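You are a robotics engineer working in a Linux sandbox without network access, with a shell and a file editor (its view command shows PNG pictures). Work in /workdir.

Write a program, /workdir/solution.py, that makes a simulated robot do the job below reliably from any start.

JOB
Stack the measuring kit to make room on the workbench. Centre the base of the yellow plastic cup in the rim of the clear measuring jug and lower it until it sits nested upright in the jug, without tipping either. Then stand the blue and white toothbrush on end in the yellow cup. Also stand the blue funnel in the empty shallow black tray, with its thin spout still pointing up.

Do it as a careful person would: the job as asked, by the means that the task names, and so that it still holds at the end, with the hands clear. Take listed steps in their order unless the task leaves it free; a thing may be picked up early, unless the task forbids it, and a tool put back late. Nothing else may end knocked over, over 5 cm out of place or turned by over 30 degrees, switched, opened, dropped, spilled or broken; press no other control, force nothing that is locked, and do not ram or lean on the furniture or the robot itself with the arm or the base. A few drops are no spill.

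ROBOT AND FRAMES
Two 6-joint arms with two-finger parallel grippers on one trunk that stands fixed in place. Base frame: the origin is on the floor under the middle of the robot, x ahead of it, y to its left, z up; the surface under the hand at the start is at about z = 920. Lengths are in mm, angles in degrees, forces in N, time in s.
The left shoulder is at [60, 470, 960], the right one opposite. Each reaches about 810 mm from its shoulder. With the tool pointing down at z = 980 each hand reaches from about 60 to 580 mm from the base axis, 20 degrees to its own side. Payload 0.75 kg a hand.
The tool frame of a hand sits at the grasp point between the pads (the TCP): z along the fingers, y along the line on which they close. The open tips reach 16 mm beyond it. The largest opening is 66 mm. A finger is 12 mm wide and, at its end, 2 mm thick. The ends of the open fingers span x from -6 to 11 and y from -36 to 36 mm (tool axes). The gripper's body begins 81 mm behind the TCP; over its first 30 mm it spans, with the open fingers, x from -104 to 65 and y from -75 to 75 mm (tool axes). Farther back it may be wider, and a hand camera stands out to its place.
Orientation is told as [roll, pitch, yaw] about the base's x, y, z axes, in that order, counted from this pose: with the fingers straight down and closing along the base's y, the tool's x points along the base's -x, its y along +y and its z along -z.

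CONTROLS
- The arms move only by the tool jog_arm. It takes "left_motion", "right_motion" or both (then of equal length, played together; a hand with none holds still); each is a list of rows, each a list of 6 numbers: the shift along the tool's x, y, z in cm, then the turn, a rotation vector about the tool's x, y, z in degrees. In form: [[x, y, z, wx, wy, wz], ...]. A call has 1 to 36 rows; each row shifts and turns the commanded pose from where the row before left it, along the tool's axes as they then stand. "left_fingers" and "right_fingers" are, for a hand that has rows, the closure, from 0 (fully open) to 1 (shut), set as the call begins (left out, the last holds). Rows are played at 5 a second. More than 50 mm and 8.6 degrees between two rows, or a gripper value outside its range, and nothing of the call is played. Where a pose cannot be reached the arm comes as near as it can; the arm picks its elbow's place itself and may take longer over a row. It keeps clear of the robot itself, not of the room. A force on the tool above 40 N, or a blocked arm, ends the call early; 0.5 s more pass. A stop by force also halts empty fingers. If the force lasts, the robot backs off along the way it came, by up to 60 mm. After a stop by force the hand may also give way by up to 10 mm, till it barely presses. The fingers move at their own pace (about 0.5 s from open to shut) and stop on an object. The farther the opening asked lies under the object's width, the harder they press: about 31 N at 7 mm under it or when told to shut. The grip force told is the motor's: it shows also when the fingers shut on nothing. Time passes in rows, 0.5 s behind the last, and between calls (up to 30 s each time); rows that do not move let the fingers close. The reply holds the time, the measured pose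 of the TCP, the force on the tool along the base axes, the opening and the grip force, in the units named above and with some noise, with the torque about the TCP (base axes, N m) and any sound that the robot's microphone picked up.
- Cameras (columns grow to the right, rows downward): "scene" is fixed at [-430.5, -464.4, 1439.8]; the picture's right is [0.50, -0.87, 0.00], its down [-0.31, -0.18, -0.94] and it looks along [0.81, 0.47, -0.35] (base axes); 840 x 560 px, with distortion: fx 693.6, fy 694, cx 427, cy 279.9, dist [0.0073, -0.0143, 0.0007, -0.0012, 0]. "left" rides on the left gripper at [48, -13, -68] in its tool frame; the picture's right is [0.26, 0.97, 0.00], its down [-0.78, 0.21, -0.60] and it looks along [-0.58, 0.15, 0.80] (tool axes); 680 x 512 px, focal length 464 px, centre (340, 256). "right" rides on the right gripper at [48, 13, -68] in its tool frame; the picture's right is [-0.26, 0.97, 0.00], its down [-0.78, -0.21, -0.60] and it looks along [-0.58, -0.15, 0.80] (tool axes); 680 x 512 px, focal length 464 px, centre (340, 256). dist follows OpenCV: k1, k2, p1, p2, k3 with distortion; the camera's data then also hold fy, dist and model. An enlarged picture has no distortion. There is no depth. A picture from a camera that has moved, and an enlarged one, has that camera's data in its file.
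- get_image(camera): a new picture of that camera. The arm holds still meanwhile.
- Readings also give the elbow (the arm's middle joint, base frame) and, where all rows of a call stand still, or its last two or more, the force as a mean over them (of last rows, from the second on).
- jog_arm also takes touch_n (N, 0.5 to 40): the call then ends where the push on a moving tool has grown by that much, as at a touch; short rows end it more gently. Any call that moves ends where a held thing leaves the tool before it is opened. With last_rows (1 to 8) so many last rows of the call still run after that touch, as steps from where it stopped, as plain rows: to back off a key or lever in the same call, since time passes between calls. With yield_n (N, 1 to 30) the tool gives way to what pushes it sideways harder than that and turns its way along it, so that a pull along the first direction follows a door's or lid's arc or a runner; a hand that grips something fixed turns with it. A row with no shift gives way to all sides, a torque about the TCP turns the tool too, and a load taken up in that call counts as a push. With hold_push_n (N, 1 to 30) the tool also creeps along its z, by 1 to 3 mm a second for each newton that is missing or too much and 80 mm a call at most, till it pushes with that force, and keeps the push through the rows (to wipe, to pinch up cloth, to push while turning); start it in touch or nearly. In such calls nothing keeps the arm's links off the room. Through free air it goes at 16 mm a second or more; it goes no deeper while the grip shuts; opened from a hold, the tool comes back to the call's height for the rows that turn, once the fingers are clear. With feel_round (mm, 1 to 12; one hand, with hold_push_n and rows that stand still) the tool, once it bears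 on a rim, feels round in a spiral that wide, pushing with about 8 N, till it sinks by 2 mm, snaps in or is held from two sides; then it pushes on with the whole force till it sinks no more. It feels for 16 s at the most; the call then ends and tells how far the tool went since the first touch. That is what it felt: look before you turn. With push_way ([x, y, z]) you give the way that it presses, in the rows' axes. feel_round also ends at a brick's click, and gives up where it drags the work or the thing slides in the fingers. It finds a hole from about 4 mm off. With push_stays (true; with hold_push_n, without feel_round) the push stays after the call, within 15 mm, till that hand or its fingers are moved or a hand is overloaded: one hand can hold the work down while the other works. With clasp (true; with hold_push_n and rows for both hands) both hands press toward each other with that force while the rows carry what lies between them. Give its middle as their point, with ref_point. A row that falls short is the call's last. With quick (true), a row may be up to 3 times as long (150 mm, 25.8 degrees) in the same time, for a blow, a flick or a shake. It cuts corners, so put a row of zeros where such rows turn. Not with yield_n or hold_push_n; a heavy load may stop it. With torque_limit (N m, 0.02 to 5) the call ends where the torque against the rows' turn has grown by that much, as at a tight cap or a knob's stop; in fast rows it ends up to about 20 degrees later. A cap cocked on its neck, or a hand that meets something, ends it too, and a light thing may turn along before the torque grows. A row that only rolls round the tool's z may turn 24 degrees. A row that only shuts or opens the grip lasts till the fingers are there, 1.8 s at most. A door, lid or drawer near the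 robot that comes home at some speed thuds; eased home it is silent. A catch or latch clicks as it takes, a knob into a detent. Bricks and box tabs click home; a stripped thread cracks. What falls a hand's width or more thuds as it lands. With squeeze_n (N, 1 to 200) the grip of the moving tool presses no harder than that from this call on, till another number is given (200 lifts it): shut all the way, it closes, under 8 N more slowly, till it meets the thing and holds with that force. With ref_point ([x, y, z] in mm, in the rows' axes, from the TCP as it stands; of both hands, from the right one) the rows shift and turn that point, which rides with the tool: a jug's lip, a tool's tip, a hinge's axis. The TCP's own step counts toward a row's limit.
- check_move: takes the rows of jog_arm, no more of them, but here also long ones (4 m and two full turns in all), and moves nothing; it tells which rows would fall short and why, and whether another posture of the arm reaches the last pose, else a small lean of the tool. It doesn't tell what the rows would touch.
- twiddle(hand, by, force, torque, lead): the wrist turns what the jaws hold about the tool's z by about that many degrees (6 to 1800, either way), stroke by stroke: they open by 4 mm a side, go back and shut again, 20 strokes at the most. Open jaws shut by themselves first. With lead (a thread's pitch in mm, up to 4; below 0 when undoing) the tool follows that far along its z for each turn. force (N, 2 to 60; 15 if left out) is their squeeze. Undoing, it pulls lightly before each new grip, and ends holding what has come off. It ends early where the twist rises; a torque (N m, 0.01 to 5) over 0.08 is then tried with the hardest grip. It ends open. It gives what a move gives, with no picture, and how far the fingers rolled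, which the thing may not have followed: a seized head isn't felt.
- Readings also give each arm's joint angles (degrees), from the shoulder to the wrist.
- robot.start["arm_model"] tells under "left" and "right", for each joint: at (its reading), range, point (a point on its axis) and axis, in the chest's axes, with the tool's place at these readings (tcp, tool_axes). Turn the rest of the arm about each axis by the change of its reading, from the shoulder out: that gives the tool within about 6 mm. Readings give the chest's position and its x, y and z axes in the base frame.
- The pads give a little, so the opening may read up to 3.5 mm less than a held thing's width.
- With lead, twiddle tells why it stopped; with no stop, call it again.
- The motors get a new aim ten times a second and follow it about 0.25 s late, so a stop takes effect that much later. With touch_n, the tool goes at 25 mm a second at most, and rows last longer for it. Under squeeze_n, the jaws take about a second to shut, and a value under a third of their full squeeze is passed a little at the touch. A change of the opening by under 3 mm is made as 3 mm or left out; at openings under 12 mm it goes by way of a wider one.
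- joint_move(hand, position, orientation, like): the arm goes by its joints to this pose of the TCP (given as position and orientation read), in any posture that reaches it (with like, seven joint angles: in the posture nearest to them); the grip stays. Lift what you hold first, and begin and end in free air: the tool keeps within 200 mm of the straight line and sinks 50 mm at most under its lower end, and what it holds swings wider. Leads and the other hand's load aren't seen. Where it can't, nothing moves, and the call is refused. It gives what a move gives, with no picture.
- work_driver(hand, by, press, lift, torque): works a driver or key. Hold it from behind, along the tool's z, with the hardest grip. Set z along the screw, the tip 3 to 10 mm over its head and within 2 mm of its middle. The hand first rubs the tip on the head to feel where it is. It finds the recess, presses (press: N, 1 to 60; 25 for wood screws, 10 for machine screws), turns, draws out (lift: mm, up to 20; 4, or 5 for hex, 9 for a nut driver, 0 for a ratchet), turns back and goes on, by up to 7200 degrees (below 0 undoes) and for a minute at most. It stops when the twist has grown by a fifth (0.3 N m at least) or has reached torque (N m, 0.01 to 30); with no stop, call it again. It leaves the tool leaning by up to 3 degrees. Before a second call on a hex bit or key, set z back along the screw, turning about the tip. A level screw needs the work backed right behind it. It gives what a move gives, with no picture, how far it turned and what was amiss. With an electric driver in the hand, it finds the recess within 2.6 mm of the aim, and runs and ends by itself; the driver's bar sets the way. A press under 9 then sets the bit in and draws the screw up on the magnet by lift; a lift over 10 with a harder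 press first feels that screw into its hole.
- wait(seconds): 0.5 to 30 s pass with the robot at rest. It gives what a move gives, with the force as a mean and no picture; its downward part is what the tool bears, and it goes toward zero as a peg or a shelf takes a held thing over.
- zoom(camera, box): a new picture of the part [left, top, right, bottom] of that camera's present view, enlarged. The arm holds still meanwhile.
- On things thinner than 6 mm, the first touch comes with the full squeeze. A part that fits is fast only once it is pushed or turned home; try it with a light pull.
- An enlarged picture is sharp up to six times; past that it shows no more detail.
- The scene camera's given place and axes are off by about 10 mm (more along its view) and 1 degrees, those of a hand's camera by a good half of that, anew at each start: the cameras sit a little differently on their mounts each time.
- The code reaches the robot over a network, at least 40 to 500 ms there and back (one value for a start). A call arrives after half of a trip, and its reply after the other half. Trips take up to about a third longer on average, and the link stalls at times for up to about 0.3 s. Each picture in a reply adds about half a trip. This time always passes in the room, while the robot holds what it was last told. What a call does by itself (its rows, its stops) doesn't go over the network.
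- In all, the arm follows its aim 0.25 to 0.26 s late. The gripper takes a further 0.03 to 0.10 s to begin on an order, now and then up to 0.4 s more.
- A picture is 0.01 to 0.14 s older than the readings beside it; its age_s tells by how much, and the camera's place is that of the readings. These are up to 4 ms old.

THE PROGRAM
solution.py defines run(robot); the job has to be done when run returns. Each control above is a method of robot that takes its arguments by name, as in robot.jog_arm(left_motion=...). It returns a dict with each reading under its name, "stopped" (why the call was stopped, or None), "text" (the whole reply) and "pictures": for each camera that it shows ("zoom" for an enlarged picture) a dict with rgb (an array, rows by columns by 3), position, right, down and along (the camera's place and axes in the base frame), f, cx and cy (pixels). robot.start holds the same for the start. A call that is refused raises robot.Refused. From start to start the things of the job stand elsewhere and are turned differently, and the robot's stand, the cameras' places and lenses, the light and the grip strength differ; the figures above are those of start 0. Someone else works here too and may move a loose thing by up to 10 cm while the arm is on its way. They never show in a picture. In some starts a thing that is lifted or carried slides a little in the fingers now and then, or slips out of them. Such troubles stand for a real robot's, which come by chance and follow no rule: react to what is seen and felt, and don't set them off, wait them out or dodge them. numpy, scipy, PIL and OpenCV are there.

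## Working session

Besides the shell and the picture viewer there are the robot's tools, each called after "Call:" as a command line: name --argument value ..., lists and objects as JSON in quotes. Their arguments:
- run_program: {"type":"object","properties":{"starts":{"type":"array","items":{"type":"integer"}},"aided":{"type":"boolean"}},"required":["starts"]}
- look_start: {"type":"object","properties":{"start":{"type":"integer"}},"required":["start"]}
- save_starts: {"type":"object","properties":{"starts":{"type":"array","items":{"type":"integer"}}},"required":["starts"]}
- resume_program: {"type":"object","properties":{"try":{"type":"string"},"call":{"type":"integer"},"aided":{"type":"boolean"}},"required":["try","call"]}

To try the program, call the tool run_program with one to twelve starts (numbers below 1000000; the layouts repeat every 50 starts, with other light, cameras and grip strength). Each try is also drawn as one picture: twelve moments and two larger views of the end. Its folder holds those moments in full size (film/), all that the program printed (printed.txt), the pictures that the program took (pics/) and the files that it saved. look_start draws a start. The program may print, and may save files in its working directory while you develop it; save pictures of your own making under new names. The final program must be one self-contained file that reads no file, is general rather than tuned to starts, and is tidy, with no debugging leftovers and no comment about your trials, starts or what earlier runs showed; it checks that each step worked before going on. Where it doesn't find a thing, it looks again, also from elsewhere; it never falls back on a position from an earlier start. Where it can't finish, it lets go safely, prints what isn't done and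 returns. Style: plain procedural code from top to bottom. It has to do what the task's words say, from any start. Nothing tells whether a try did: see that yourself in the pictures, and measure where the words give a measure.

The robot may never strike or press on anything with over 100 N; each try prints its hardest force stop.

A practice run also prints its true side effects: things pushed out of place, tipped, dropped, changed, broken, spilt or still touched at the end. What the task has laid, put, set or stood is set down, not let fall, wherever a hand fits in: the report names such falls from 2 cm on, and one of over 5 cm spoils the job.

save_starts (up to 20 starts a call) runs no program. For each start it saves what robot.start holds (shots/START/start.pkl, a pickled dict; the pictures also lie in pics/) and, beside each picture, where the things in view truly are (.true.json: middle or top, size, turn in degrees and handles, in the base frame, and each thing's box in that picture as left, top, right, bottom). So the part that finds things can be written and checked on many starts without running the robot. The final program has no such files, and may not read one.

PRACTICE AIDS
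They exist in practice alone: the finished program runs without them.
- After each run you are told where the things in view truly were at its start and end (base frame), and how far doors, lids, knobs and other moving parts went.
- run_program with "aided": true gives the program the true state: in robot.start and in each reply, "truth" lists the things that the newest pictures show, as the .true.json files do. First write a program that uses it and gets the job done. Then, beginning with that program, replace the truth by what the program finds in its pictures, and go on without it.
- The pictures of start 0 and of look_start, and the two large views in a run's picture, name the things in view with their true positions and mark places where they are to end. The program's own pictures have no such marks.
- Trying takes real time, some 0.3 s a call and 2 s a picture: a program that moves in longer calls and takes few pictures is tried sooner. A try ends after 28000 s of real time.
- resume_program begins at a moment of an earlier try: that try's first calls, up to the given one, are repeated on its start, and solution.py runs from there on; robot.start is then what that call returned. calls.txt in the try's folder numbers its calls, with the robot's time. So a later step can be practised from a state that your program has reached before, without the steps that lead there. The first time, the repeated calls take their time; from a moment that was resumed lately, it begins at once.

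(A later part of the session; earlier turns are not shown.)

View /workdir/v/a.jpg

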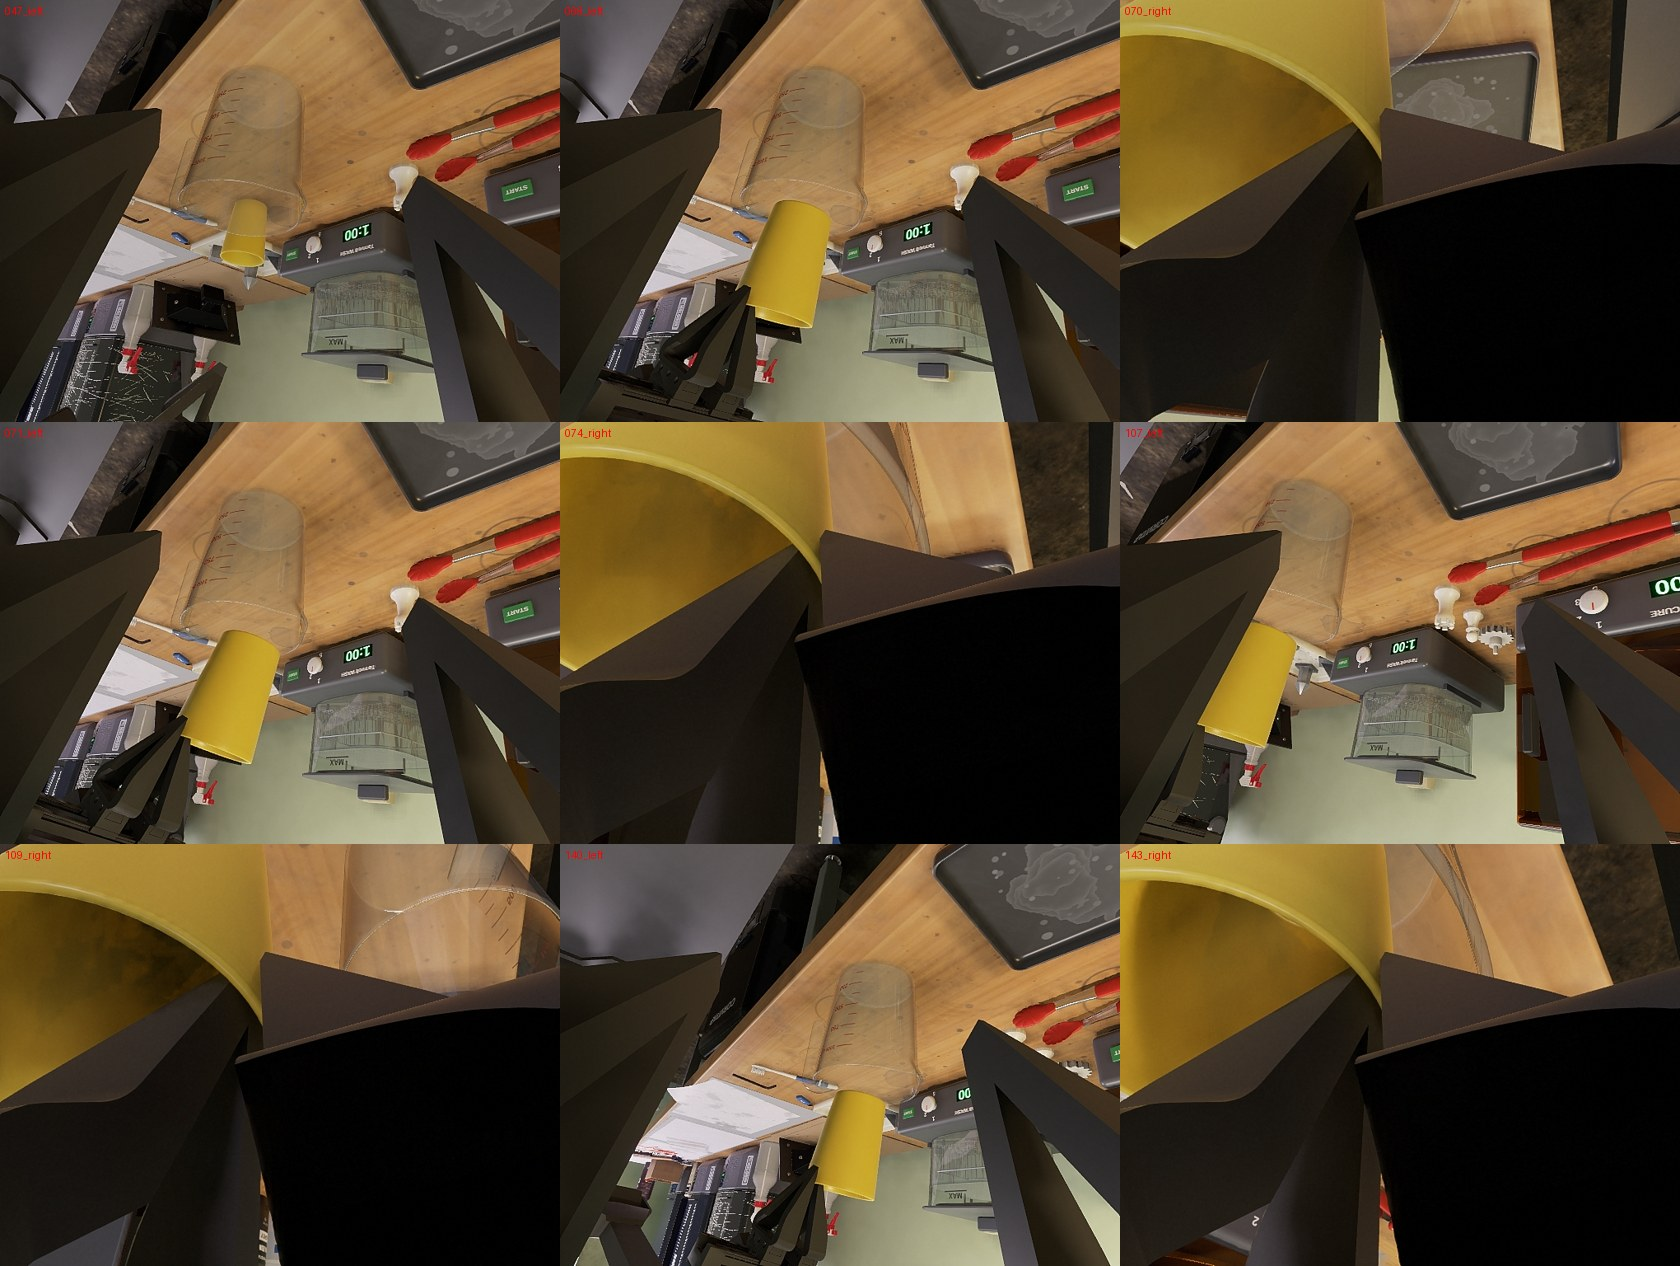

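Call:
run_program --starts '[40,41,42,43,44,45,46,47,48,49]'

```text
start 40: the program ran to its end; ended at 288 s after 138 calls; force stops 0; side effects: none; picture: runs/020_start40/film.png
truly, at the start (base frame, mm): plastic cup middle [324.0, -275.0, 970.0], turned -175.0 degrees; jug top [368.0, -107.0, 924.0], turned -41.0 degrees; cleaning toothbrush middle [330.0, -348.0, 928.0], turned -174.0 degrees; beaker top [324.0, -275.0, 924.0], turned -175.0 degrees; funnel middle [357.0, 360.0, 982.0], turned 166.0 degrees; draining tray top [341.0, 101.0, 922.0], turned 101.0 degrees; hex key middle [350.0, -490.0, 922.0], turned -10.0 degrees; usb stick middle [490.0, -510.0, 924.0], turned -30.0 degrees; wet cube middle [570.0, -480.0, 939.0], turned -70.0 degrees; wet pawn middle [570.0, -400.0, 949.0], turned -90.0 degrees; smudged paper towel middle [374.0, -736.0, 922.0], its own corners [[278.0, -563.0, 923.0], [208.0, -832.0, 896.0], [470.0, -909.0, 923.0], [547.0, -640.0, 923.0]], 100% lying open; measuring jug middle [379.0, -117.0, 992.0], turned -41.0 degrees; drip tray middle [630.0, -440.0, 929.0], turned -90.0 degrees; silicone mat middle [418.0, -797.0, 921.0], its own corners [[270.0, -557.0, 921.0], [254.0, -1026.0, 921.0], [566.0, -1037.0, 921.0], [582.0, -568.0, 921.0]], 100% lying open; curing box door middle [624.0, 203.0, 1113.0], turned to 0.0 degrees (shut 0.0, open 110.0); wet tower middle [670.0, -480.0, 960.0], turned -30.0 degrees
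truly, at the end (base frame, mm): plastic cup middle [357.0, -110.0, 974.0], turned -170.0 degrees; jug top [359.0, -108.0, 924.0], turned -40.0 degrees; cleaning toothbrush middle [349.0, -135.0, 1010.0], turned -104.0 degrees; beaker top [357.0, -110.0, 928.0], turned -170.0 degrees; funnel middle [333.0, 110.0, 986.0], turned 140.0 degrees; draining tray top [341.0, 101.0, 922.0], turned 101.0 degrees; hex key middle [350.0, -490.0, 922.0], turned -10.0 degrees; usb stick middle [490.0, -510.0, 924.0], turned -30.0 degrees; wet cube middle [570.0, -480.0, 939.0], turned -70.0 degrees; wet pawn middle [570.0, -400.0, 949.0], turned -90.0 degrees; measuring jug middle [371.0, -117.0, 992.0], turned -40.0 degrees; smudged paper towel middle [374.0, -736.0, 922.0], its own corners [[278.0, -563.0, 923.0], [208.0, -832.0, 896.0], [470.0, -909.0, 923.0], [547.0, -640.0, 923.0]], 100% lying open; curing box door middle [624.0, 203.0, 1113.0], turned to 0.0 degrees (shut 0.0, open 110.0); drip tray middle [630.0, -440.0, 929.0], turned -90.0 degrees
truly, parts that move: curing box door turns from 0 (shut) to 110 (open) degrees: 0 at the start, 0 to 0 on the way, 0 at the end; washer start key slides from 0 (shut) to 2 (open) mm: -0 at the start, -0 to -0 on the way, -0 at the end; washer timer dial turns from 0 (shut) to 180 (open) degrees: 0 at the start, 0 to 0 on the way, 0 at the end; curing box timer dial turns from 0 (shut) to 180 (open) degrees: 0 at the start, 0 to 0 on the way, 0 at the end; curing box start key slides from 0 (shut) to 2 (open) mm: -0 at the start, -0 to -0 on the way, -0 at the end
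the brush is not where it was
done: the cup nested in the jug
done: the toothbrush stood in the cup
done: the funnel stood in the tray

start 41: the program ran to its end; ended at 425 s after 200 calls; force stops 0; side effects: none; picture: runs/020_start41/film.png
truly, at the start (base frame, mm): plastic cup middle [470.0, -241.0, 970.0], turned 142.0 degrees; jug top [389.0, -33.0, 924.0], turned 158.0 degrees; cleaning toothbrush middle [400.0, -367.0, 928.0], turned 11.0 degrees; beaker top [470.0, -241.0, 924.0], turned 142.0 degrees; funnel middle [500.0, 492.0, 982.0], turned -89.0 degrees; draining tray top [447.0, 200.0, 922.0], turned 110.0 degrees; hex key middle [400.0, -440.0, 922.0], turned -10.0 degrees; usb stick middle [540.0, -460.0, 924.0], turned -30.0 degrees; smudged paper towel middle [424.0, -686.0, 922.0], its own corners [[328.0, -513.0, 923.0], [258.0, -782.0, 896.0], [520.0, -859.0, 923.0], [597.0, -590.0, 923.0]], 100% lying open; draining tray middle [447.0, 200.0, 929.0], turned 110.0 degrees; wet cube middle [620.0, -430.0, 939.0], turned -70.0 degrees; silicone mat middle [468.0, -747.0, 921.0], its own corners [[320.0, -507.0, 921.0], [304.0, -976.0, 921.0], [616.0, -987.0, 921.0], [632.0, -518.0, 921.0]], 100% lying open; wet pawn middle [620.0, -350.0, 949.0], turned -90.0 degrees; stained paper towel middle [452.0, -790.0, 923.0], its own corners [[325.0, -643.0, 923.0], [310.0, -923.0, 923.0], [579.0, -937.0, 923.0], [594.0, -657.0, 923.0]], 100% lying open; curing box door middle [674.0, 253.0, 1113.0], turned to 0.0 degrees (shut 0.0, open 110.0)
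truly, at the end (base frame, mm): plastic cup middle [395.0, -36.0, 974.0], turned 145.0 degrees; jug top [389.0, -33.0, 924.0], turned 158.0 degrees; cleaning toothbrush middle [416.0, -27.0, 1019.0], turned 18.0 degrees; beaker top [395.0, -36.0, 928.0], turned 145.0 degrees; funnel middle [443.0, 190.0, 986.0], turned -113.0 degrees; draining tray top [447.0, 200.0, 922.0], turned 110.0 degrees; hex key middle [400.0, -440.0, 922.0], turned -10.0 degrees; usb stick middle [540.0, -460.0, 924.0], turned -30.0 degrees; smudged paper towel middle [424.0, -686.0, 922.0], its own corners [[328.0, -513.0, 923.0], [258.0, -782.0, 896.0], [520.0, -859.0, 923.0], [597.0, -590.0, 923.0]], 100% lying open; draining tray middle [447.0, 200.0, 929.0], turned 110.0 degrees; wet cube middle [620.0, -430.0, 939.0], turned -70.0 degrees; curing box door middle [674.0, 253.0, 1113.0], turned to 0.0 degrees (shut 0.0, open 110.0); wet pawn middle [620.0, -350.0, 949.0], turned -90.0 degrees
truly, parts that move: curing box door turns from 0 (shut) to 110 (open) degrees: 0 at the start, 0 to 0 on the way, 0 at the end; washer timer dial turns from 0 (shut) to 180 (open) degrees: 0 at the start, 0 to 0 on the way, 0 at the end; washer start key slides from 0 (shut) to 2 (open) mm: -0 at the start, -0 to -0 on the way, -0 at the end; curing box timer dial turns from 0 (shut) to 180 (open) degrees: 0 at the start, 0 to 0 on the way, 0 at the end; curing box start key slides from 0 (shut) to 2 (open) mm: -0 at the start, -0 to -0 on the way, -0 at the end; bench scale tare button slides from 0 (shut) to 2 (open) mm: -0 at the start, -0 to -0 on the way, -0 at the end
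right arm stopped: stopped in row 13 (right hand): the held thing left the tool; the commanded pose is now the measured one
setting the brush down on the bench
left arm stopped: stopped in row 13 (left hand): the held thing left the tool; the commanded pose is now the measured one
done: the cup nested in the jug
done: the toothbrush stood in the cup
done: the funnel stood in the tray

start 42: the program ran to its end; ended at 322 s after 159 calls; force stops 0; side effects: none; picture: runs/020_start42/film.png
truly, at the start (base frame, mm): plastic cup middle [418.0, -239.0, 970.0], turned 22.0 degrees; cleaning toothbrush middle [343.0, -288.0, 928.0], turned -89.0 degrees; beaker top [418.0, -239.0, 924.0], turned 22.0 degrees; funnel middle [440.0, 485.0, 982.0], turned 28.0 degrees; hex key middle [350.0, -440.0, 922.0], turned -10.0 degrees; usb stick middle [490.0, -460.0, 924.0], turned -30.0 degrees; smudged paper towel middle [374.0, -686.0, 922.0], its own corners [[278.0, -513.0, 923.0], [208.0, -782.0, 896.0], [470.0, -859.0, 923.0], [547.0, -590.0, 923.0]], 100% lying open; draining tray middle [399.0, 252.0, 929.0], turned 24.0 degrees; wet cube middle [570.0, -430.0, 939.0], turned -70.0 degrees; wet pawn middle [570.0, -350.0, 949.0], turned -90.0 degrees; silicone mat middle [418.0, -747.0, 921.0], its own corners [[270.0, -507.0, 921.0], [254.0, -976.0, 921.0], [566.0, -987.0, 921.0], [582.0, -518.0, 921.0]], 100% lying open; curing box door middle [624.0, 253.0, 1113.0], turned to 0.0 degrees (shut 0.0, open 110.0); stained paper towel middle [402.0, -790.0, 923.0], its own corners [[275.0, -643.0, 923.0], [260.0, -923.0, 923.0], [529.0, -937.0, 923.0], [544.0, -657.0, 923.0]], 100% lying open; drip tray middle [630.0, -390.0, 929.0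], turned -90.0 degrees; tongs middle [560.0, 229.0, 935.0], turned -90.0 degrees; wet tower middle [670.0, -430.0, 960.0], turned -30.0 degrees
truly, at the end (base frame, mm): plastic cup middle [438.0, -27.0, 974.0], turned 20.0 degrees; jug top [438.0, -33.0, 924.0], turned -119.0 degrees; cleaning toothbrush middle [458.0, -13.0, 1022.0], turned 45.0 degrees; beaker top [438.0, -27.0, 928.0], turned 20.0 degrees; funnel middle [407.0, 250.0, 986.0], turned -18.0 degrees; hex key middle [350.0, -440.0, 922.0], turned -10.0 degrees; usb stick middle [490.0, -460.0, 924.0], turned -30.0 degrees; draining tray middle [399.0, 252.0, 929.0], turned 24.0 degrees; smudged paper towel middle [374.0, -686.0, 922.0], its own corners [[278.0, -513.0, 923.0], [208.0, -782.0, 896.0], [470.0, -859.0, 923.0], [547.0, -590.0, 923.0]], 100% lying open; wet cube middle [570.0, -430.0, 939.0], turned -70.0 degrees; curing box door middle [624.0, 253.0, 1113.0], turned to 0.0 degrees (shut 0.0, open 110.0); wet pawn middle [570.0, -350.0, 949.0], turned -90.0 degrees; silicone mat middle [418.0, -747.0, 921.0], its own corners [[270.0, -507.0, 921.0], [254.0, -976.0, 921.0], [566.0, -987.0, 921.0], [582.0, -518.0, 921.0]], 100% lying open; tongs middle [560.0, 229.0, 935.0], turned -90.0 degrees; curing box timer dial middle [608.0, 245.0, 966.0], turned to 0.0 degrees (shut 0.0, open 180.0)
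truly, parts that move: curing box door turns from 0 (shut) to 110 (open) degrees: 0 at the start, 0 to 0 on the way, 0 at the end; curing box timer dial turns from 0 (shut) to 180 (open) degrees: 0 at the start, 0 to 0 on the way, 0 at the end; washer start key slides from 0 (shut) to 2 (open) mm: -0 at the start, -0 to -0 on the way, -0 at the end; washer timer dial turns from 0 (shut) to 180 (open) degrees: 0 at the start, 0 to 0 on the way, 0 at the end; curing box start key slides from 0 (shut) to 2 (open) mm: -0 at the start, -0 to -0 on the way, -0 at the end; bench scale tare button slides from 0 (shut) to 2 (open) mm: -0 at the start, -0 to -0 on the way, -0 at the end
the cup is not where it was
setting the cup down on the bench
done: the cup nested in the jug
done: the toothbrush stood in the cup
done: the funnel stood in the tray

start 43: the program ran to its end; ended at 235 s after 120 calls; force stops 0; side effects: none; picture: runs/020_start43/film.png
truly, at the start (base frame, mm): plastic cup middle [535.0, -245.0, 970.0], turned 23.0 degrees; jug top [387.0, -158.0, 924.0], turned 87.0 degrees; cleaning toothbrush middle [381.0, -366.0, 928.0], turned 0.0 degrees; beaker top [535.0, -245.0, 924.0], turned 23.0 degrees; funnel middle [496.0, 467.0, 982.0], turned 109.0 degrees; draining tray top [410.0, 209.0, 922.0], turned -26.0 degrees; hex key middle [400.0, -440.0, 922.0], turned -10.0 degrees; usb stick middle [540.0, -460.0, 924.0], turned -30.0 degrees; smudged paper towel middle [424.0, -686.0, 922.0], its own corners [[328.0, -513.0, 923.0], [258.0, -782.0, 896.0], [520.0, -859.0, 923.0], [597.0, -590.0, 923.0]], 100% lying open; draining tray middle [410.0, 209.0, 929.0], turned -26.0 degrees; measuring jug middle [388.0, -143.0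, 992.0], turned 87.0 degrees; wet cube middle [620.0, -430.0, 939.0], turned -70.0 degrees; silicone mat middle [468.0, -747.0, 921.0], its own corners [[320.0, -507.0, 921.0], [304.0, -976.0, 921.0], [616.0, -987.0, 921.0], [632.0, -518.0, 921.0]], 100% lying open; wet pawn middle [620.0, -350.0, 949.0], turned -90.0 degrees; stained paper towel middle [452.0, -790.0, 923.0], its own corners [[325.0, -643.0, 923.0], [310.0, -923.0, 923.0], [579.0, -937.0, 923.0], [594.0, -657.0, 923.0]], 100% lying open; curing box door middle [674.0, 253.0, 1113.0], turned to 0.0 degrees (shut 0.0, open 110.0)
truly, at the end (base frame, mm): plastic cup middle [390.0, -161.0, 974.0], turned -48.0 degrees; jug top [387.0, -158.0, 924.0], turned 87.0 degrees; cleaning toothbrush middle [412.0, -150.0, 1022.0], turned 25.0 degrees; funnel middle [408.0, 215.0, 986.0], turned 110.0 degrees; hex key middle [400.0, -440.0, 922.0], turned -10.0 degrees; usb stick middle [540.0, -460.0, 924.0], turned -30.0 degrees; measuring jug middle [388.0, -143.0, 992.0], turned 87.0 degrees; draining tray middle [410.0, 209.0, 929.0], turned -26.0 degrees; smudged paper towel middle [424.0, -686.0, 922.0], its own corners [[328.0, -513.0, 923.0], [258.0, -782.0, 896.0], [520.0, -859.0, 923.0], [597.0, -590.0, 923.0]], 100% lying open; wet cube middle [620.0, -430.0, 939.0], turned -70.0 degrees; curing box door middle [674.0, 253.0, 1113.0], turned to 0.0 degrees (shut 0.0, open 110.0); wet pawn middle [620.0, -350.0, 949.0], turned -90.0 degrees
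truly, parts that move: curing box door turns from 0 (shut) to 110 (open) degrees: 0 at the start, 0 to 0 on the way, 0 at the end; washer timer dial turns from 0 (shut) to 180 (open) degrees: 0 at the start, 0 to 0 on the way, 0 at the end; washer start key slides from 0 (shut) to 2 (open) mm: -0 at the start, -0 to -0 on the way, -0 at the end; curing box timer dial turns from 0 (shut) to 180 (open) degrees: 0 at the start, 0 to 0 on the way, 0 at the end; curing box start key slides from 0 (shut) to 2 (open) mm: -0 at the start, -0 to -0 on the way, -0 at the end; bench scale tare button slides from 0 (shut) to 2 (open) mm: -0 at the start, -0 to -0 on the way, -0 at the end
done: the cup nested in the jug
done: the toothbrush stood in the cup
done: the funnel stood in the tray

start 44: the program ran to its end; ended at 262 s after 131 calls; force stops 0; side effects: none; picture: runs/020_start44/film.png
truly, at the start (base frame, mm): plastic cup middle [521.0, -318.0, 970.0], turned -148.0 degrees; jug top [611.0, -106.0, 924.0], turned -179.0 degrees; cleaning toothbrush middle [431.0, -405.0, 928.0], turned -1.0 degrees; beaker top [521.0, -318.0, 924.0], turned -148.0 degrees; funnel middle [420.0, 424.0, 982.0], turned -62.0 degrees; draining tray top [495.0, 147.0, 922.0], turned 80.0 degrees; hex key middle [450.0, -490.0, 922.0], turned -10.0 degrees; usb stick middle [590.0, -510.0, 924.0], turned -30.0 degrees; smudged paper towel middle [474.0, -736.0, 922.0], its own corners [[378.0, -563.0, 923.0], [308.0, -832.0, 896.0], [570.0, -909.0, 923.0], [647.0, -640.0, 923.0]], 100% lying open; wet cube middle [670.0, -480.0, 939.0], turned -70.0 degrees; wet pawn middle [670.0, -400.0, 949.0], turned -90.0 degrees; draining tray middle [495.0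, 147.0, 929.0], turned 80.0 degrees
truly, at the end (base frame, mm): plastic cup middle [604.0, -100.0, 974.0], turned -165.0 degrees; jug top [610.0, -105.0, 924.0], turned -177.0 degrees; cleaning toothbrush middle [618.0, -88.0, 1014.0], turned 38.0 degrees; beaker top [604.0, -100.0, 928.0], turned -165.0 degrees; funnel middle [502.0, 137.0, 986.0], turned -60.0 degrees; draining tray top [495.0, 147.0, 922.0], turned 80.0 degrees; hex key middle [450.0, -490.0, 922.0], turned -10.0 degrees; usb stick middle [590.0, -510.0, 924.0], turned -30.0 degrees; smudged paper towel middle [474.0, -736.0, 922.0], its own corners [[378.0, -563.0, 923.0], [308.0, -832.0, 896.0], [570.0, -909.0, 923.0], [647.0, -640.0, 923.0]], 100% lying open
truly, parts that move: washer timer dial turns from 0 (shut) to 180 (open) degrees: 0 at the start, 0 to 0 on the way, 0 at the end; washer start key slides from 0 (shut) to 2 (open) mm: -0 at the start, -0 to -0 on the way, -0 at the end; curing box door turns from 0 (shut) to 110 (open) degrees: 0 at the start, 0 to 0 on the way, 0 at the end; curing box timer dial turns from 0 (shut) to 180 (open) degrees: 0 at the start, 0 to 0 on the way, 0 at the end; curing box start key slides from 0 (shut) to 2 (open) mm: -0 at the start, -0 to -0 on the way, -0 at the end
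done: the cup nested in the jug
done: the toothbrush stood in the cup
done: the funnel stood in the tray

start 45: the program ran to its end; ended at 315 s after 153 calls; force stops 0; side effects: none; picture: runs/020_start45/film.png
truly, at the start (base frame, mm): plastic cup middle [501.0, -303.0, 970.0], turned -5.0 degrees; cleaning toothbrush middle [319.0, -370.0, 928.0], turned -160.0 degrees; beaker top [501.0, -303.0, 924.0], turned -5.0 degrees; funnel middle [391.0, 355.0, 982.0], turned -121.0 degrees; draining tray top [371.0, 107.0, 922.0], turned 90.0 degrees; hex key middle [350.0, -490.0, 922.0], turned -10.0 degrees; usb stick middle [490.0, -510.0, 924.0], turned -30.0 degrees; wet cube middle [570.0, -480.0, 939.0], turned -70.0 degrees; wet pawn middle [570.0, -400.0, 949.0], turned -90.0 degrees; smudged paper towel middle [374.0, -736.0, 922.0], its own corners [[278.0, -563.0, 923.0], [208.0, -832.0, 896.0], [470.0, -909.0, 923.0], [547.0, -640.0, 923.0]], 100% lying open; measuring jug middle [489.0, -155.0, 992.0], turned 164.0 degrees; drip tray middle [630.0, -440.0, 929.0], turned -90.0 degrees; washer start key middle [619.0, -275.0, 966.0], slid to -0.0 (shut 0.0, open 2.0); silicone mat middle [418.0, -797.0, 921.0], its own corners [[270.0, -557.0, 921.0], [254.0, -1026.0, 921.0], [566.0, -1037.0, 921.0], [582.0, -568.0, 921.0]], 100% lying open; wet tower middle [670.0, -480.0, 960.0], turned -30.0 degrees; curing box door middle [624.0, 203.0, 1113.0], turned to 0.0 degrees (shut 0.0, open 110.0)
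truly, at the end (base frame, mm): plastic cup middle [492.0, -163.0, 974.0], turned -47.0 degrees; cleaning toothbrush middle [507.0, -143.0, 1022.0], turned 53.0 degrees; beaker top [492.0, -163.0, 928.0], turned -47.0 degrees; funnel middle [367.0, 102.0, 986.0], turned -135.0 degrees; draining tray top [371.0, 107.0, 922.0], turned 90.0 degrees; hex key middle [350.0, -490.0, 922.0], turned -10.0 degrees; usb stick middle [490.0, -510.0, 924.0], turned -30.0 degrees; wet cube middle [570.0, -480.0, 939.0], turned -70.0 degrees; wet pawn middle [570.0, -400.0, 949.0], turned -90.0 degrees; curing box door middle [624.0, 203.0, 1113.0], turned to 0.0 degrees (shut 0.0, open 110.0); smudged paper towel middle [374.0, -736.0, 922.0], its own corners [[278.0, -563.0, 923.0], [208.0, -832.0, 896.0], [470.0, -909.0, 923.0], [547.0, -640.0, 923.0]], 100% lying open; measuring jug middle [488.0, -155.0, 992.0], turned 164.0 degrees
truly, parts that move: washer start key slides from 0 (shut) to 2 (open) mm: -0 at the start, -0 to -0 on the way, -0 at the end; curing box door turns from 0 (shut) to 110 (open) degrees: 0 at the start, 0 to 0 on the way, 0 at the end; washer timer dial turns from 0 (shut) to 180 (open) degrees: 0 at the start, 0 to 0 on the way, 0 at the end; curing box timer dial turns from 0 (shut) to 180 (open) degrees: 0 at the start, 0 to 0 on the way, 0 at the end; curing box start key slides from 0 (shut) to 2 (open) mm: -0 at the start, -0 to -0 on the way, -0 at the end; bench scale tare button slides from 0 (shut) to 2 (open) mm: -0 at the start, -0 to -0 on the way, -0 at the end
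right arm stopped: stopped in row 13 (right hand): the held thing left the tool; the commanded pose is now the measured one
the funnel is not where it was
done: the cup nested in the jug
done: the toothbrush stood in the cup
done: the funnel stood in the tray

start 46: the program ran to its end; ended at 263 s after 133 calls; force stops 0; side effects: none; picture: runs/020_start46/film.png
truly, at the start (base frame, mm): plastic cup middle [532.0, -336.0, 970.0], turned -54.0 degrees; cleaning toothbrush middle [361.0, -344.0, 928.0], turned 29.0 degrees; beaker top [532.0, -336.0, 924.0], turned -54.0 degrees; funnel middle [495.0, 376.0, 982.0], turned 18.0 degrees; draining tray top [427.0, 76.0, 922.0], turned -112.0 degrees; hex key middle [400.0, -540.0, 922.0], turned -10.0 degrees; usb stick middle [540.0, -560.0, 924.0], turned -30.0 degrees; measuring jug middle [389.0, -169.0, 992.0], turned 83.0 degrees; wet pawn middle [620.0, -450.0, 949.0], turned -90.0 degrees; wet cube middle [620.0, -530.0, 939.0], turned -70.0 degrees; smudged paper towel middle [424.0, -786.0, 922.0], its own corners [[328.0, -613.0, 923.0], [258.0, -882.0, 896.0], [520.0, -959.0, 923.0], [597.0, -690.0, 923.0]], 100% lying open; washer start key middle [669.0, -325.0, 966.0], slid to -0.0 (shut 0.0, open 2.0); drip tray middle [680.0, -490.0, 929.0], turned -90.0 degrees
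truly, at the end (base frame, mm): plastic cup middle [372.0, -184.0, 974.0], turned -46.0 degrees; jug top [374.0, -183.0, 924.0], turned 80.0 degrees; cleaning toothbrush middle [393.0, -171.0, 1021.0], turned 47.0 degrees; beaker top [372.0, -184.0, 928.0], turned -46.0 degrees; funnel middle [433.0, 78.0, 986.0], turned 28.0 degrees; hex key middle [400.0, -540.0, 922.0], turned -10.0 degrees; measuring jug middle [377.0, -169.0, 992.0], turned 80.0 degrees; usb stick middle [540.0, -560.0, 924.0], turned -30.0 degrees; wet pawn middle [620.0, -450.0, 949.0], turned -90.0 degrees; wet cube middle [620.0, -530.0, 939.0], turned -70.0 degrees
truly, parts that move: washer start key slides from 0 (shut) to 2 (open) mm: -0 at the start, -0 to -0 on the way, -0 at the end; washer timer dial turns from 0 (shut) to 180 (open) degrees: 0 at the start, 0 to 0 on the way, 0 at the end; curing box door turns from 0 (shut) to 110 (open) degrees: 0 at the start, 0 to 0 on the way, 0 at the end; curing box timer dial turns from 0 (shut) to 180 (open) degrees: 0 at the start, 0 to 0 on the way, 0 at the end; curing box start key slides from 0 (shut) to 2 (open) mm: -0 at the start, -0 to -0 on the way, -0 at the end
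done: the cup nested in the jug
done: the toothbrush stood in the cup
done: the funnel stood in the tray

start 47: the program ran to its end; ended at 315 s after 128 calls; force stops 0; side effects: none; picture: runs/020_start47/film.png
truly, at the start (base frame, mm): plastic cup middle [595.0, -297.0, 970.0], turned -86.0 degrees; cleaning toothbrush middle [430.0, -350.0, 928.0], turned 121.0 degrees; beaker top [595.0, -297.0, 924.0], turned -86.0 degrees; funnel middle [477.0, 437.0, 982.0], turned -54.0 degrees; draining tray top [422.0, 151.0, 922.0], turned -170.0 degrees; hex key middle [450.0, -490.0, 922.0], turned -10.0 degrees; usb stick middle [590.0, -510.0, 924.0], turned -30.0 degrees; smudged paper towel middle [474.0, -736.0, 922.0], its own corners [[378.0, -563.0, 923.0], [308.0, -832.0, 896.0], [570.0, -909.0, 923.0], [647.0, -640.0, 923.0]], 100% lying open; draining tray middle [422.0, 151.0, 929.0], turned -170.0 degrees; wet cube middle [670.0, -480.0, 939.0], turned -70.0 degrees; measuring jug middle [442.0, -99.0, 992.0], turned 154.0 degrees; wet pawn middle [670.0, -400.0, 949.0], turned -90.0 degrees
truly, at the end (base frame, mm): plastic cup middle [458.0, -110.0, 974.0], turned -78.0 degrees; jug top [455.0, -105.0, 924.0], turned 155.0 degrees; cleaning toothbrush middle [472.0, -90.0, 1022.0], turned 61.0 degrees; beaker top [458.0, -110.0, 928.0], turned -78.0 degrees; funnel middle [418.0, 143.0, 986.0], turned -132.0 degrees; hex key middle [450.0, -490.0, 922.0], turned -10.0 degrees; usb stick middle [590.0, -510.0, 924.0], turned -30.0 degrees; draining tray middle [422.0, 151.0, 929.0], turned -170.0 degrees; measuring jug middle [442.0, -99.0, 992.0], turned 155.0 degrees
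truly, parts that move: washer timer dial turns from 0 (shut) to 180 (open) degrees: 0 at the start, 0 to 0 on the way, 0 at the end; washer start key slides from 0 (shut) to 2 (open) mm: -0 at the start, -0 to -0 on the way, -0 at the end; curing box door turns from 0 (shut) to 110 (open) degrees: 0 at the start, 0 to 0 on the way, 0 at the end; curing box timer dial turns from 0 (shut) to 180 (open) degrees: 0 at the start, 0 to 0 on the way, 0 at the end; curing box start key slides from 0 (shut) to 2 (open) mm: -0 at the start, -0 to -0 on the way, -0 at the end; bench scale tare button slides from 0 (shut) to 2 (open) mm: -0 at the start, -0 to -0 on the way, -0 at the end
done: the cup nested in the jug
done: the toothbrush stood in the cup
done: the funnel stood in the tray

start 48: the program ran to its end; ended at 449 s after 222 calls; force stops 0; side effects: none; picture: runs/020_start48/film.png
truly, at the start (base frame, mm): plastic cup middle [462.0, -438.0, 970.0], turned -167.0 degrees; cleaning toothbrush middle [334.0, -410.0, 928.0], turned 89.0 degrees; beaker top [462.0, -438.0, 924.0], turned -167.0 degrees; funnel middle [459.0, 401.0, 982.0], turned 101.0 degrees; hex key middle [350.0, -540.0, 922.0], turned -10.0 degrees; usb stick middle [490.0, -560.0, 924.0], turned -30.0 degrees; wet pawn middle [570.0, -450.0, 949.0], turned -90.0 degrees; wet cube middle [570.0, -530.0, 939.0], turned -70.0 degrees; washer start key middle [619.0, -325.0, 966.0], slid to -0.0 (shut 0.0, open 2.0); smudged paper towel middle [374.0, -786.0, 922.0], its own corners [[278.0, -613.0, 923.0], [208.0, -882.0, 896.0], [470.0, -959.0, 923.0], [547.0, -690.0, 923.0]], 100% lying open; drip tray middle [630.0, -490.0, 929.0], turned -90.0 degrees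; washer timer dial middle [608.0, -255.0, 966.0], turned to 0.0 degrees (shut 0.0, open 180.0); measuring jug middle [353.0, -83.0, 992.0], turned 136.0 degrees; wet tower middle [670.0, -530.0, 960.0], turned -30.0 degrees; draining tray middle [400.0, 120.0, 929.0], turned -90.0 degrees; wet bracket middle [670.0, -450.0, 946.0], turned -50.0 degrees
truly, at the end (base frame, mm): plastic cup middle [363.0, -94.0, 974.0], turned -135.0 degrees; cleaning toothbrush middle [374.0, -73.0, 1022.0], turned 67.0 degrees; beaker top [363.0, -94.0, 928.0], turned -135.0 degrees; funnel middle [407.0, 126.0, 986.0], turned 51.0 degrees; hex key middle [350.0, -540.0, 922.0], turned -10.0 degrees; usb stick middle [490.0, -560.0, 924.0], turned -30.0 degrees; wet pawn middle [570.0, -450.0, 949.0], turned -90.0 degrees; wet cube middle [570.0, -530.0, 939.0], turned -70.0 degrees; washer start key middle [619.0, -325.0, 966.0], slid to -0.0 (shut 0.0, open 2.0); measuring jug middle [351.0, -83.0, 992.0], turned 138.0 degrees; washer timer dial middle [608.0, -255.0, 966.0], turned to 0.0 degrees (shut 0.0, open 180.0)
truly, parts that move: washer start key slides from 0 (shut) to 2 (open) mm: -0 at the start, -0 to -0 on the way, -0 at the end; washer timer dial turns from 0 (shut) to 180 (open) degrees: 0 at the start, 0 to 0 on the way, 0 at the end; curing box door turns from 0 (shut) to 110 (open) degrees: 0 at the start, 0 to 0 on the way, 0 at the end; curing box start key slides from 0 (shut) to 2 (open) mm: -0 at the start, -0 to -0 on the way, -0 at the end; curing box timer dial turns from 0 (shut) to 180 (open) degrees: 0 at the start, 0 to 0 on the way, 0 at the end; bench scale tare button slides from 0 (shut) to 2 (open) mm: -0 at the start, -0 to -0 on the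 way, -0 at the end
the cup is not where it was
the jug does not show from the side
setting the cup down on the bench
the jug does not show from the side
setting the cup down on the bench
the brush is not where it was
done: the cup nested in the jug
done: the toothbrush stood in the cup
done: the funnel stood in the tray

start 49: the program ran to its end; ended at 453 s after 177 calls; force stops 0; side effects: none; picture: runs/020_start49/film.png
truly, at the start (base frame, mm): plastic cup middle [480.0, -273.0, 970.0], turned -83.0 degrees; cleaning toothbrush middle [368.0, -393.0, 928.0], turned 33.0 degrees; beaker top [480.0, -273.0, 924.0], turned -83.0 degrees; funnel middle [388.0, 412.0, 982.0], turned 84.0 degrees; draining tray top [333.0, 145.0, 922.0], turned 144.0 degrees; hex key middle [350.0, -490.0, 922.0], turned -10.0 degrees; usb stick middle [490.0, -510.0, 924.0], turned -30.0 degrees; wet cube middle [570.0, -480.0, 939.0], turned -70.0 degrees; wet pawn middle [570.0, -400.0, 949.0], turned -90.0 degrees; smudged paper towel middle [374.0, -736.0, 922.0], its own corners [[278.0, -563.0, 923.0], [208.0, -832.0, 896.0], [470.0, -909.0, 923.0], [547.0, -640.0, 923.0]], 100% lying open; draining tray middle [333.0, 145.0, 929.0], turned 144.0 degrees; measuring jug middle [431.0, -130.0, 992.0], turned -24.0 degrees; drip tray middle [630.0, -440.0, 929.0], turned -90.0 degrees; silicone mat middle [418.0, -797.0, 921.0], its own corners [[270.0, -557.0, 921.0], [254.0, -1026.0, 921.0], [566.0, -1037.0, 921.0], [582.0, -568.0, 921.0]], 100% lying open; washer start key middle [619.0, -275.0, 966.0], slid to -0.0 (shut 0.0, open 2.0); curing box door middle [624.0, 203.0, 1113.0], turned to 0.0 degrees (shut 0.0, open 110.0)
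truly, at the end (base frame, mm): plastic cup middle [415.0, -123.0, 974.0], turned -110.0 degrees; jug top [418.0, -124.0, 924.0], turned -24.0 degrees; cleaning toothbrush middle [428.0, -103.0, 1022.0], turned 56.0 degrees; beaker top [415.0, -123.0, 928.0], turned -110.0 degrees; funnel middle [340.0, 145.0, 986.0], turned 13.0 degrees; hex key middle [350.0, -490.0, 922.0], turned -10.0 degrees; usb stick middle [490.0, -510.0, 924.0], turned -30.0 degrees; wet cube middle [570.0, -480.0, 939.0], turned -70.0 degrees; wet pawn middle [570.0, -400.0, 949.0], turned -90.0 degrees; measuring jug middle [431.0, -130.0, 992.0], turned -24.0 degrees; curing box door middle [624.0, 203.0, 1113.0], turned to 0.0 degrees (shut 0.0, open 110.0); smudged paper towel middle [374.0, -736.0, 922.0], its own corners [[278.0, -563.0, 923.0], [208.0, -832.0, 896.0], [470.0, -909.0, 923.0], [547.0, -640.0, 923.0]], 100% lying open; draining tray middle [333.0, 145.0, 929.0], turned 144.0 degrees
truly, parts that move: washer start key slides from 0 (shut) to 2 (open) mm: -0 at the start, -0 to -0 on the way, -0 at the end; curing box door turns from 0 (shut) to 110 (open) degrees: 0 at the start, 0 to 0 on the way, 0 at the end; washer timer dial turns from 0 (shut) to 180 (open) degrees: 0 at the start, 0 to 0 on the way, 0 at the end; curing box timer dial turns from 0 (shut) to 180 (open) degrees: 0 at the start, 0 to 0 on the way, 0 at the end; curing box start key slides from 0 (shut) to 2 (open) mm: -0 at the start, -0 to -0 on the way, -0 at the end; bench scale tare button slides from 0 (shut) to 2 (open) mm: -0 at the start, -0 to -0 on the way, -0 at the end
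the brush is not where it was
right arm stopped: stopped in row 8 (right hand): the held thing left the tool; the commanded pose is now the measured one
setting the brush down on the bench
done: the cup nested in the jug
done: the toothbrush stood in the cup
done: the funnel stood in the tray
```

```bash
cd /workdir && python3 -c "
from PIL import Image, ImageDraw
import glob
ims=[]
for s in range(40,50):
    f=sorted(glob.glob(f'runs/020_start{s}/film/*.png'))[-1]
    im=Image.open(f).convert('RGB')
    ImageDraw.Draw(im).text((5,5),str(s),fill=(255,0,0))
    ims.append(im)
w,h=ims[0].size
for k,part in enumerate((ims[:6],ims[6:])):
    M=Image.new('RGB',(w*2,h*((len(part)+1)//2)))
    for i,im in enumerate(part): M.paste(im,((i%2)*w,(i//2)*h))
    M.save(f'v/end{k}.jpg',quality=90)
"; for s in 40 41 45 46 49; do echo == $s; ls runs/020_start$s/pics | grep -v json | sed 's/.png//' | tr '\n' ' '; echo; done
```

```text
== 40
000_left 000_right 000_scene 002_right 004_right 007_right 009_right 012_right 014_right 016_right 019_right 021_left 024_left 026_left 029_left 031_left 034_left 036_left 039_left 042_right 044_right 047_left 051_right 056_right 061_right 065_right 066_left 069_right 081_right 083_left 085_right 089_right 094_right 097_left 100_right 102_right 106_right 108_right 122_left 124_left 132_right 134_left 137_left 139_right 143_left 146_left 152_left 155_right 156_left 164_left 
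== 41
000_left 000_right 000_scene 002_right 004_right 007_right 009_right 012_right 014_right 016_right 019_right 021_left 024_left 026_left 029_left 031_left 034_left 036_left 039_left 042_right 044_right 047_left 051_right 055_right 060_right 064_right 065_left 067_right 079_right 081_left 083_right 087_right 093_right 107_right 109_left 111_right 113_right 116_right 120_right 126_right 142_left 144_right 148_right 150_right 159_left 162_left 171_right 173_left 175_left 178_right 181_left 188_left 193_left 200_left 202_left 204_left 206_right 208_right 213_left 216_left 220_left 224_right 225_left 232_left 
== 45
000_left 000_right 000_scene 002_right 004_right 007_right 009_right 012_right 014_right 016_right 019_right 022_left 024_left 026_left 029_left 031_left 034_left 036_left 039_left 042_right 044_right 047_left 051_right 055_right 059_right 067_right 073_right 077_right 078_left 081_right 082_left 084_right 085_left 092_right 094_right 096_left 099_right 103_right 106_right 118_left 120_left 131_right 134_left 136_left 138_right 142_left 145_left 149_left 151_left 153_left 155_right 159_left 162_left 166_left 171_right 172_left 181_left 
== 46
000_left 000_right 000_scene 002_right 004_right 007_right 009_right 012_right 014_right 016_right 019_right 021_left 024_left 026_left 029_left 031_left 034_left 036_left 039_left 042_right 044_right 047_left 051_right 056_right 061_right 065_right 066_left 069_right 081_right 083_left 085_right 089_right 092_right 097_right 108_left 110_left 119_right 121_left 124_left 126_right 130_left 136_left 142_left 146_right 147_left 158_left 
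== 49
000_left 000_right 000_scene 002_right 004_right 007_right 009_right 012_right 014_right 017_right 019_right 022_left 025_left 027_left 030_left 033_left 035_left 038_left 040_left 044_right 046_right 049_left 053_right 059_right 064_right 068_right 069_left 072_right 085_right 087_left 089_right 095_right 097_right 101_left 105_right 107_right 111_right 114_right 126_left 128_right 132_right 134_right 149_left 151_right 157_right 159_right 168_left 170_left 180_right 182_left 184_left 186_right 191_left 194_left 198_left 202_right 203_left 210_left 
```

View /workdir/v/end0.jpg

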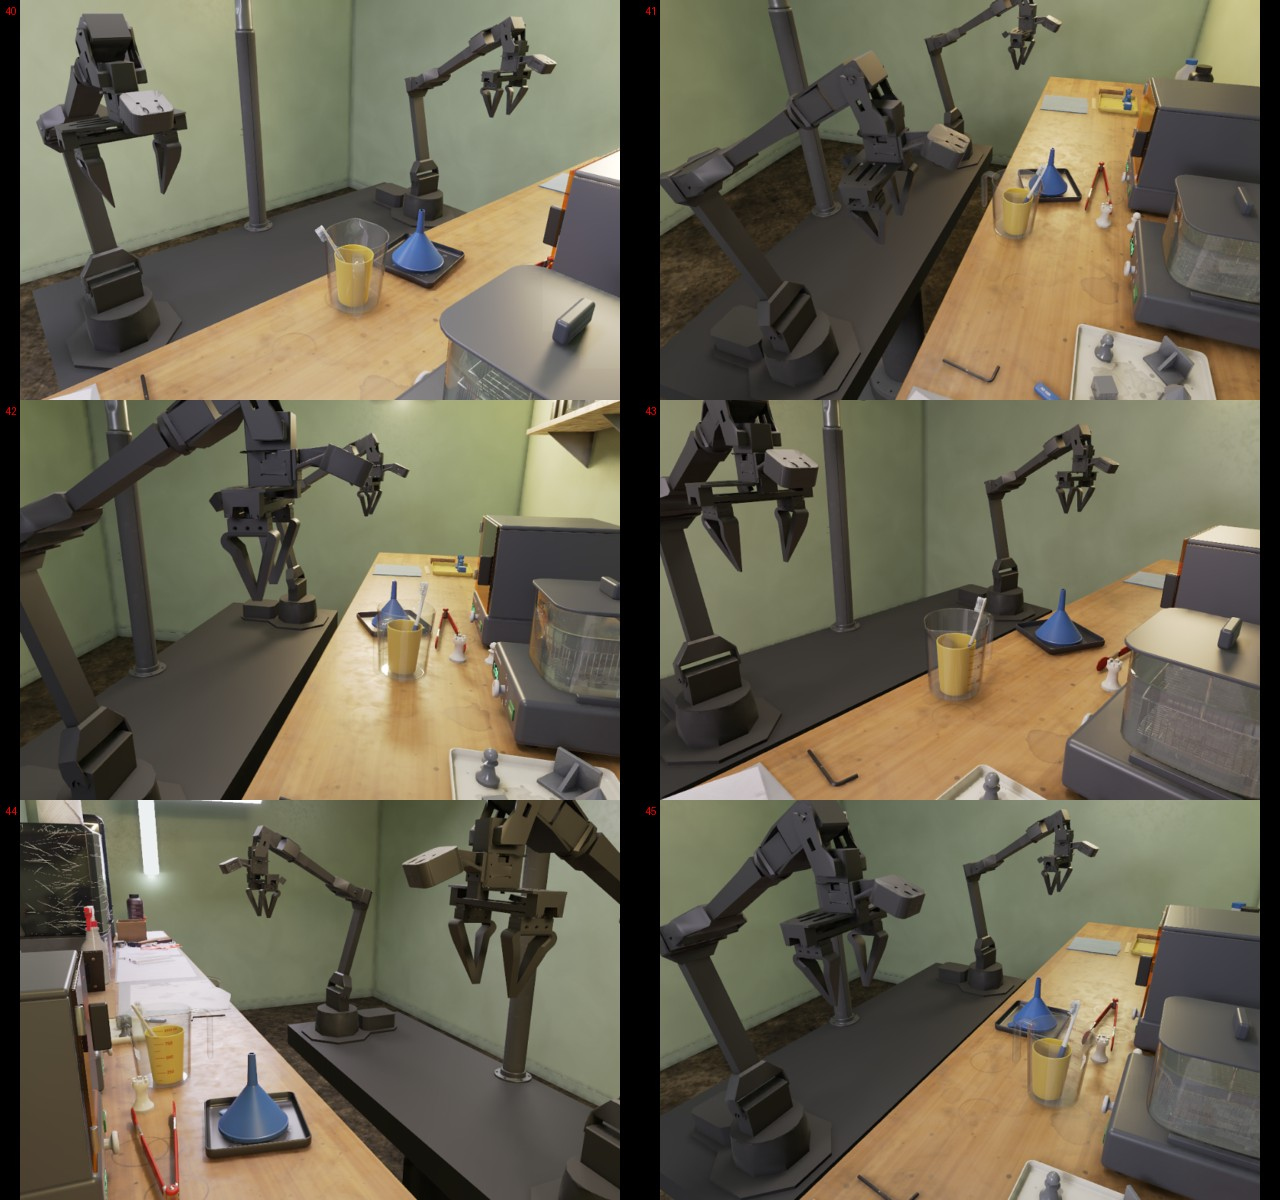

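View /workdir/v/end1.jpg

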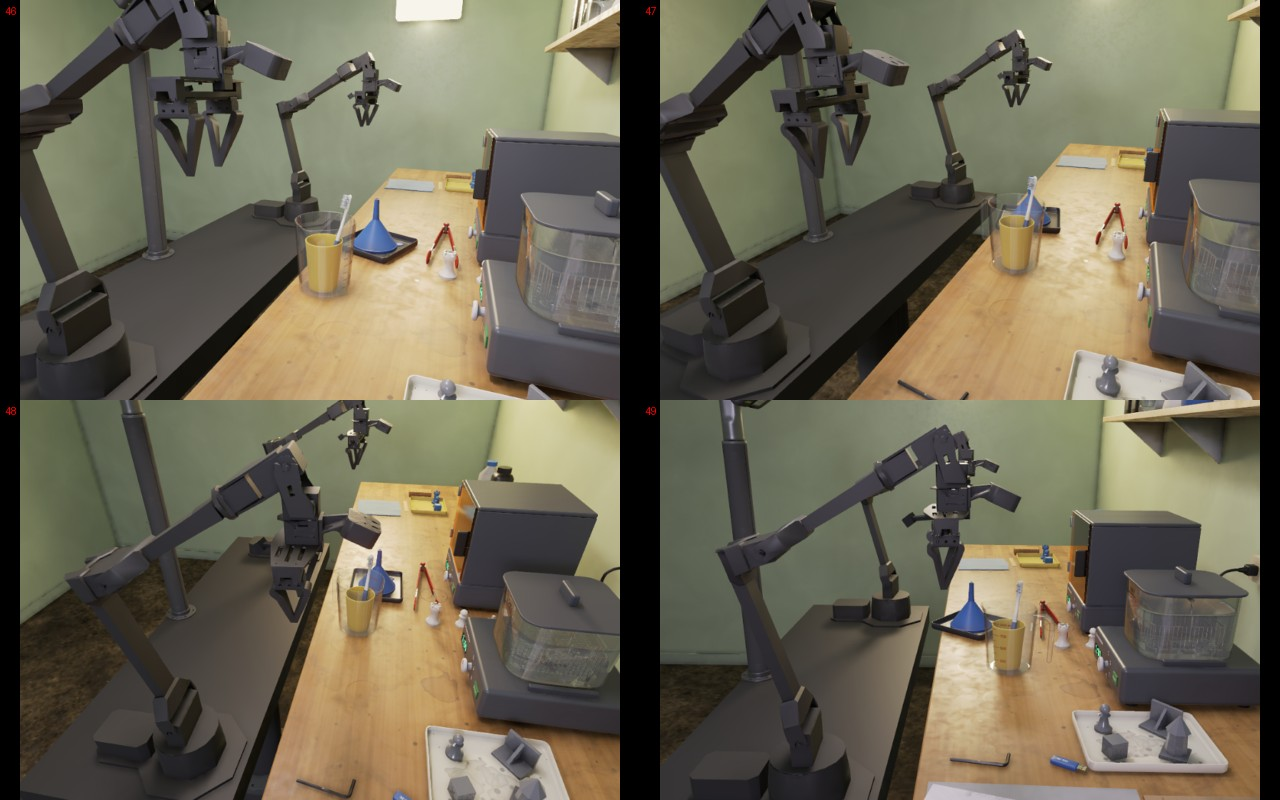

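```bash
cd /workdir && python3 -c "
from PIL import Image, ImageDraw
fs=[(40,'083_left'),(40,'124_left'),(40,'155_right'),(46,'083_left'),(46,'110_left'),(46,'146_right'),(41,'111_right'),(41,'200_left'),(45,'059_right'),(45,'067_right'),(49,'128_right'),(49,'126_left')]
M=Image.new('RGB',(1680,1688))
for i,(s,f) in enumerate(fs):
    im=Image.open(f'runs/020_start{s}/pics/{f}.png').convert('RGB'); im.thumbnail((560,422)); ImageDraw.Draw(im).text((5,5),f'{s} {f}',fill=(255,0,0)); M.paste(im,((i%3)*560,(i//3)*422))
M.save('v/a.jpg',quality=88)
"; grep -n "^BRUSH\|^CUP\|^JUG" -A2 solution.py | head -20
```

```text
450:CUP = [('yellow', lathe((27.5, 0), (29.3, 2), (37.5, 99), (37, 100)))]
451:BRUSH = [('blue', lathe((7, -71), (7.5, -45), (7, -25), (5.3, -1))),
452-         ('white', lathe((2, -95), (5, -92), (6.3, -85), (7, -71))),
453-         ('white', lathe((5.2, -1), (3.7, 45)))]
--
456:JUG_HEIGHT, FLOOR = 145.0, 4.0
457-
458-
```

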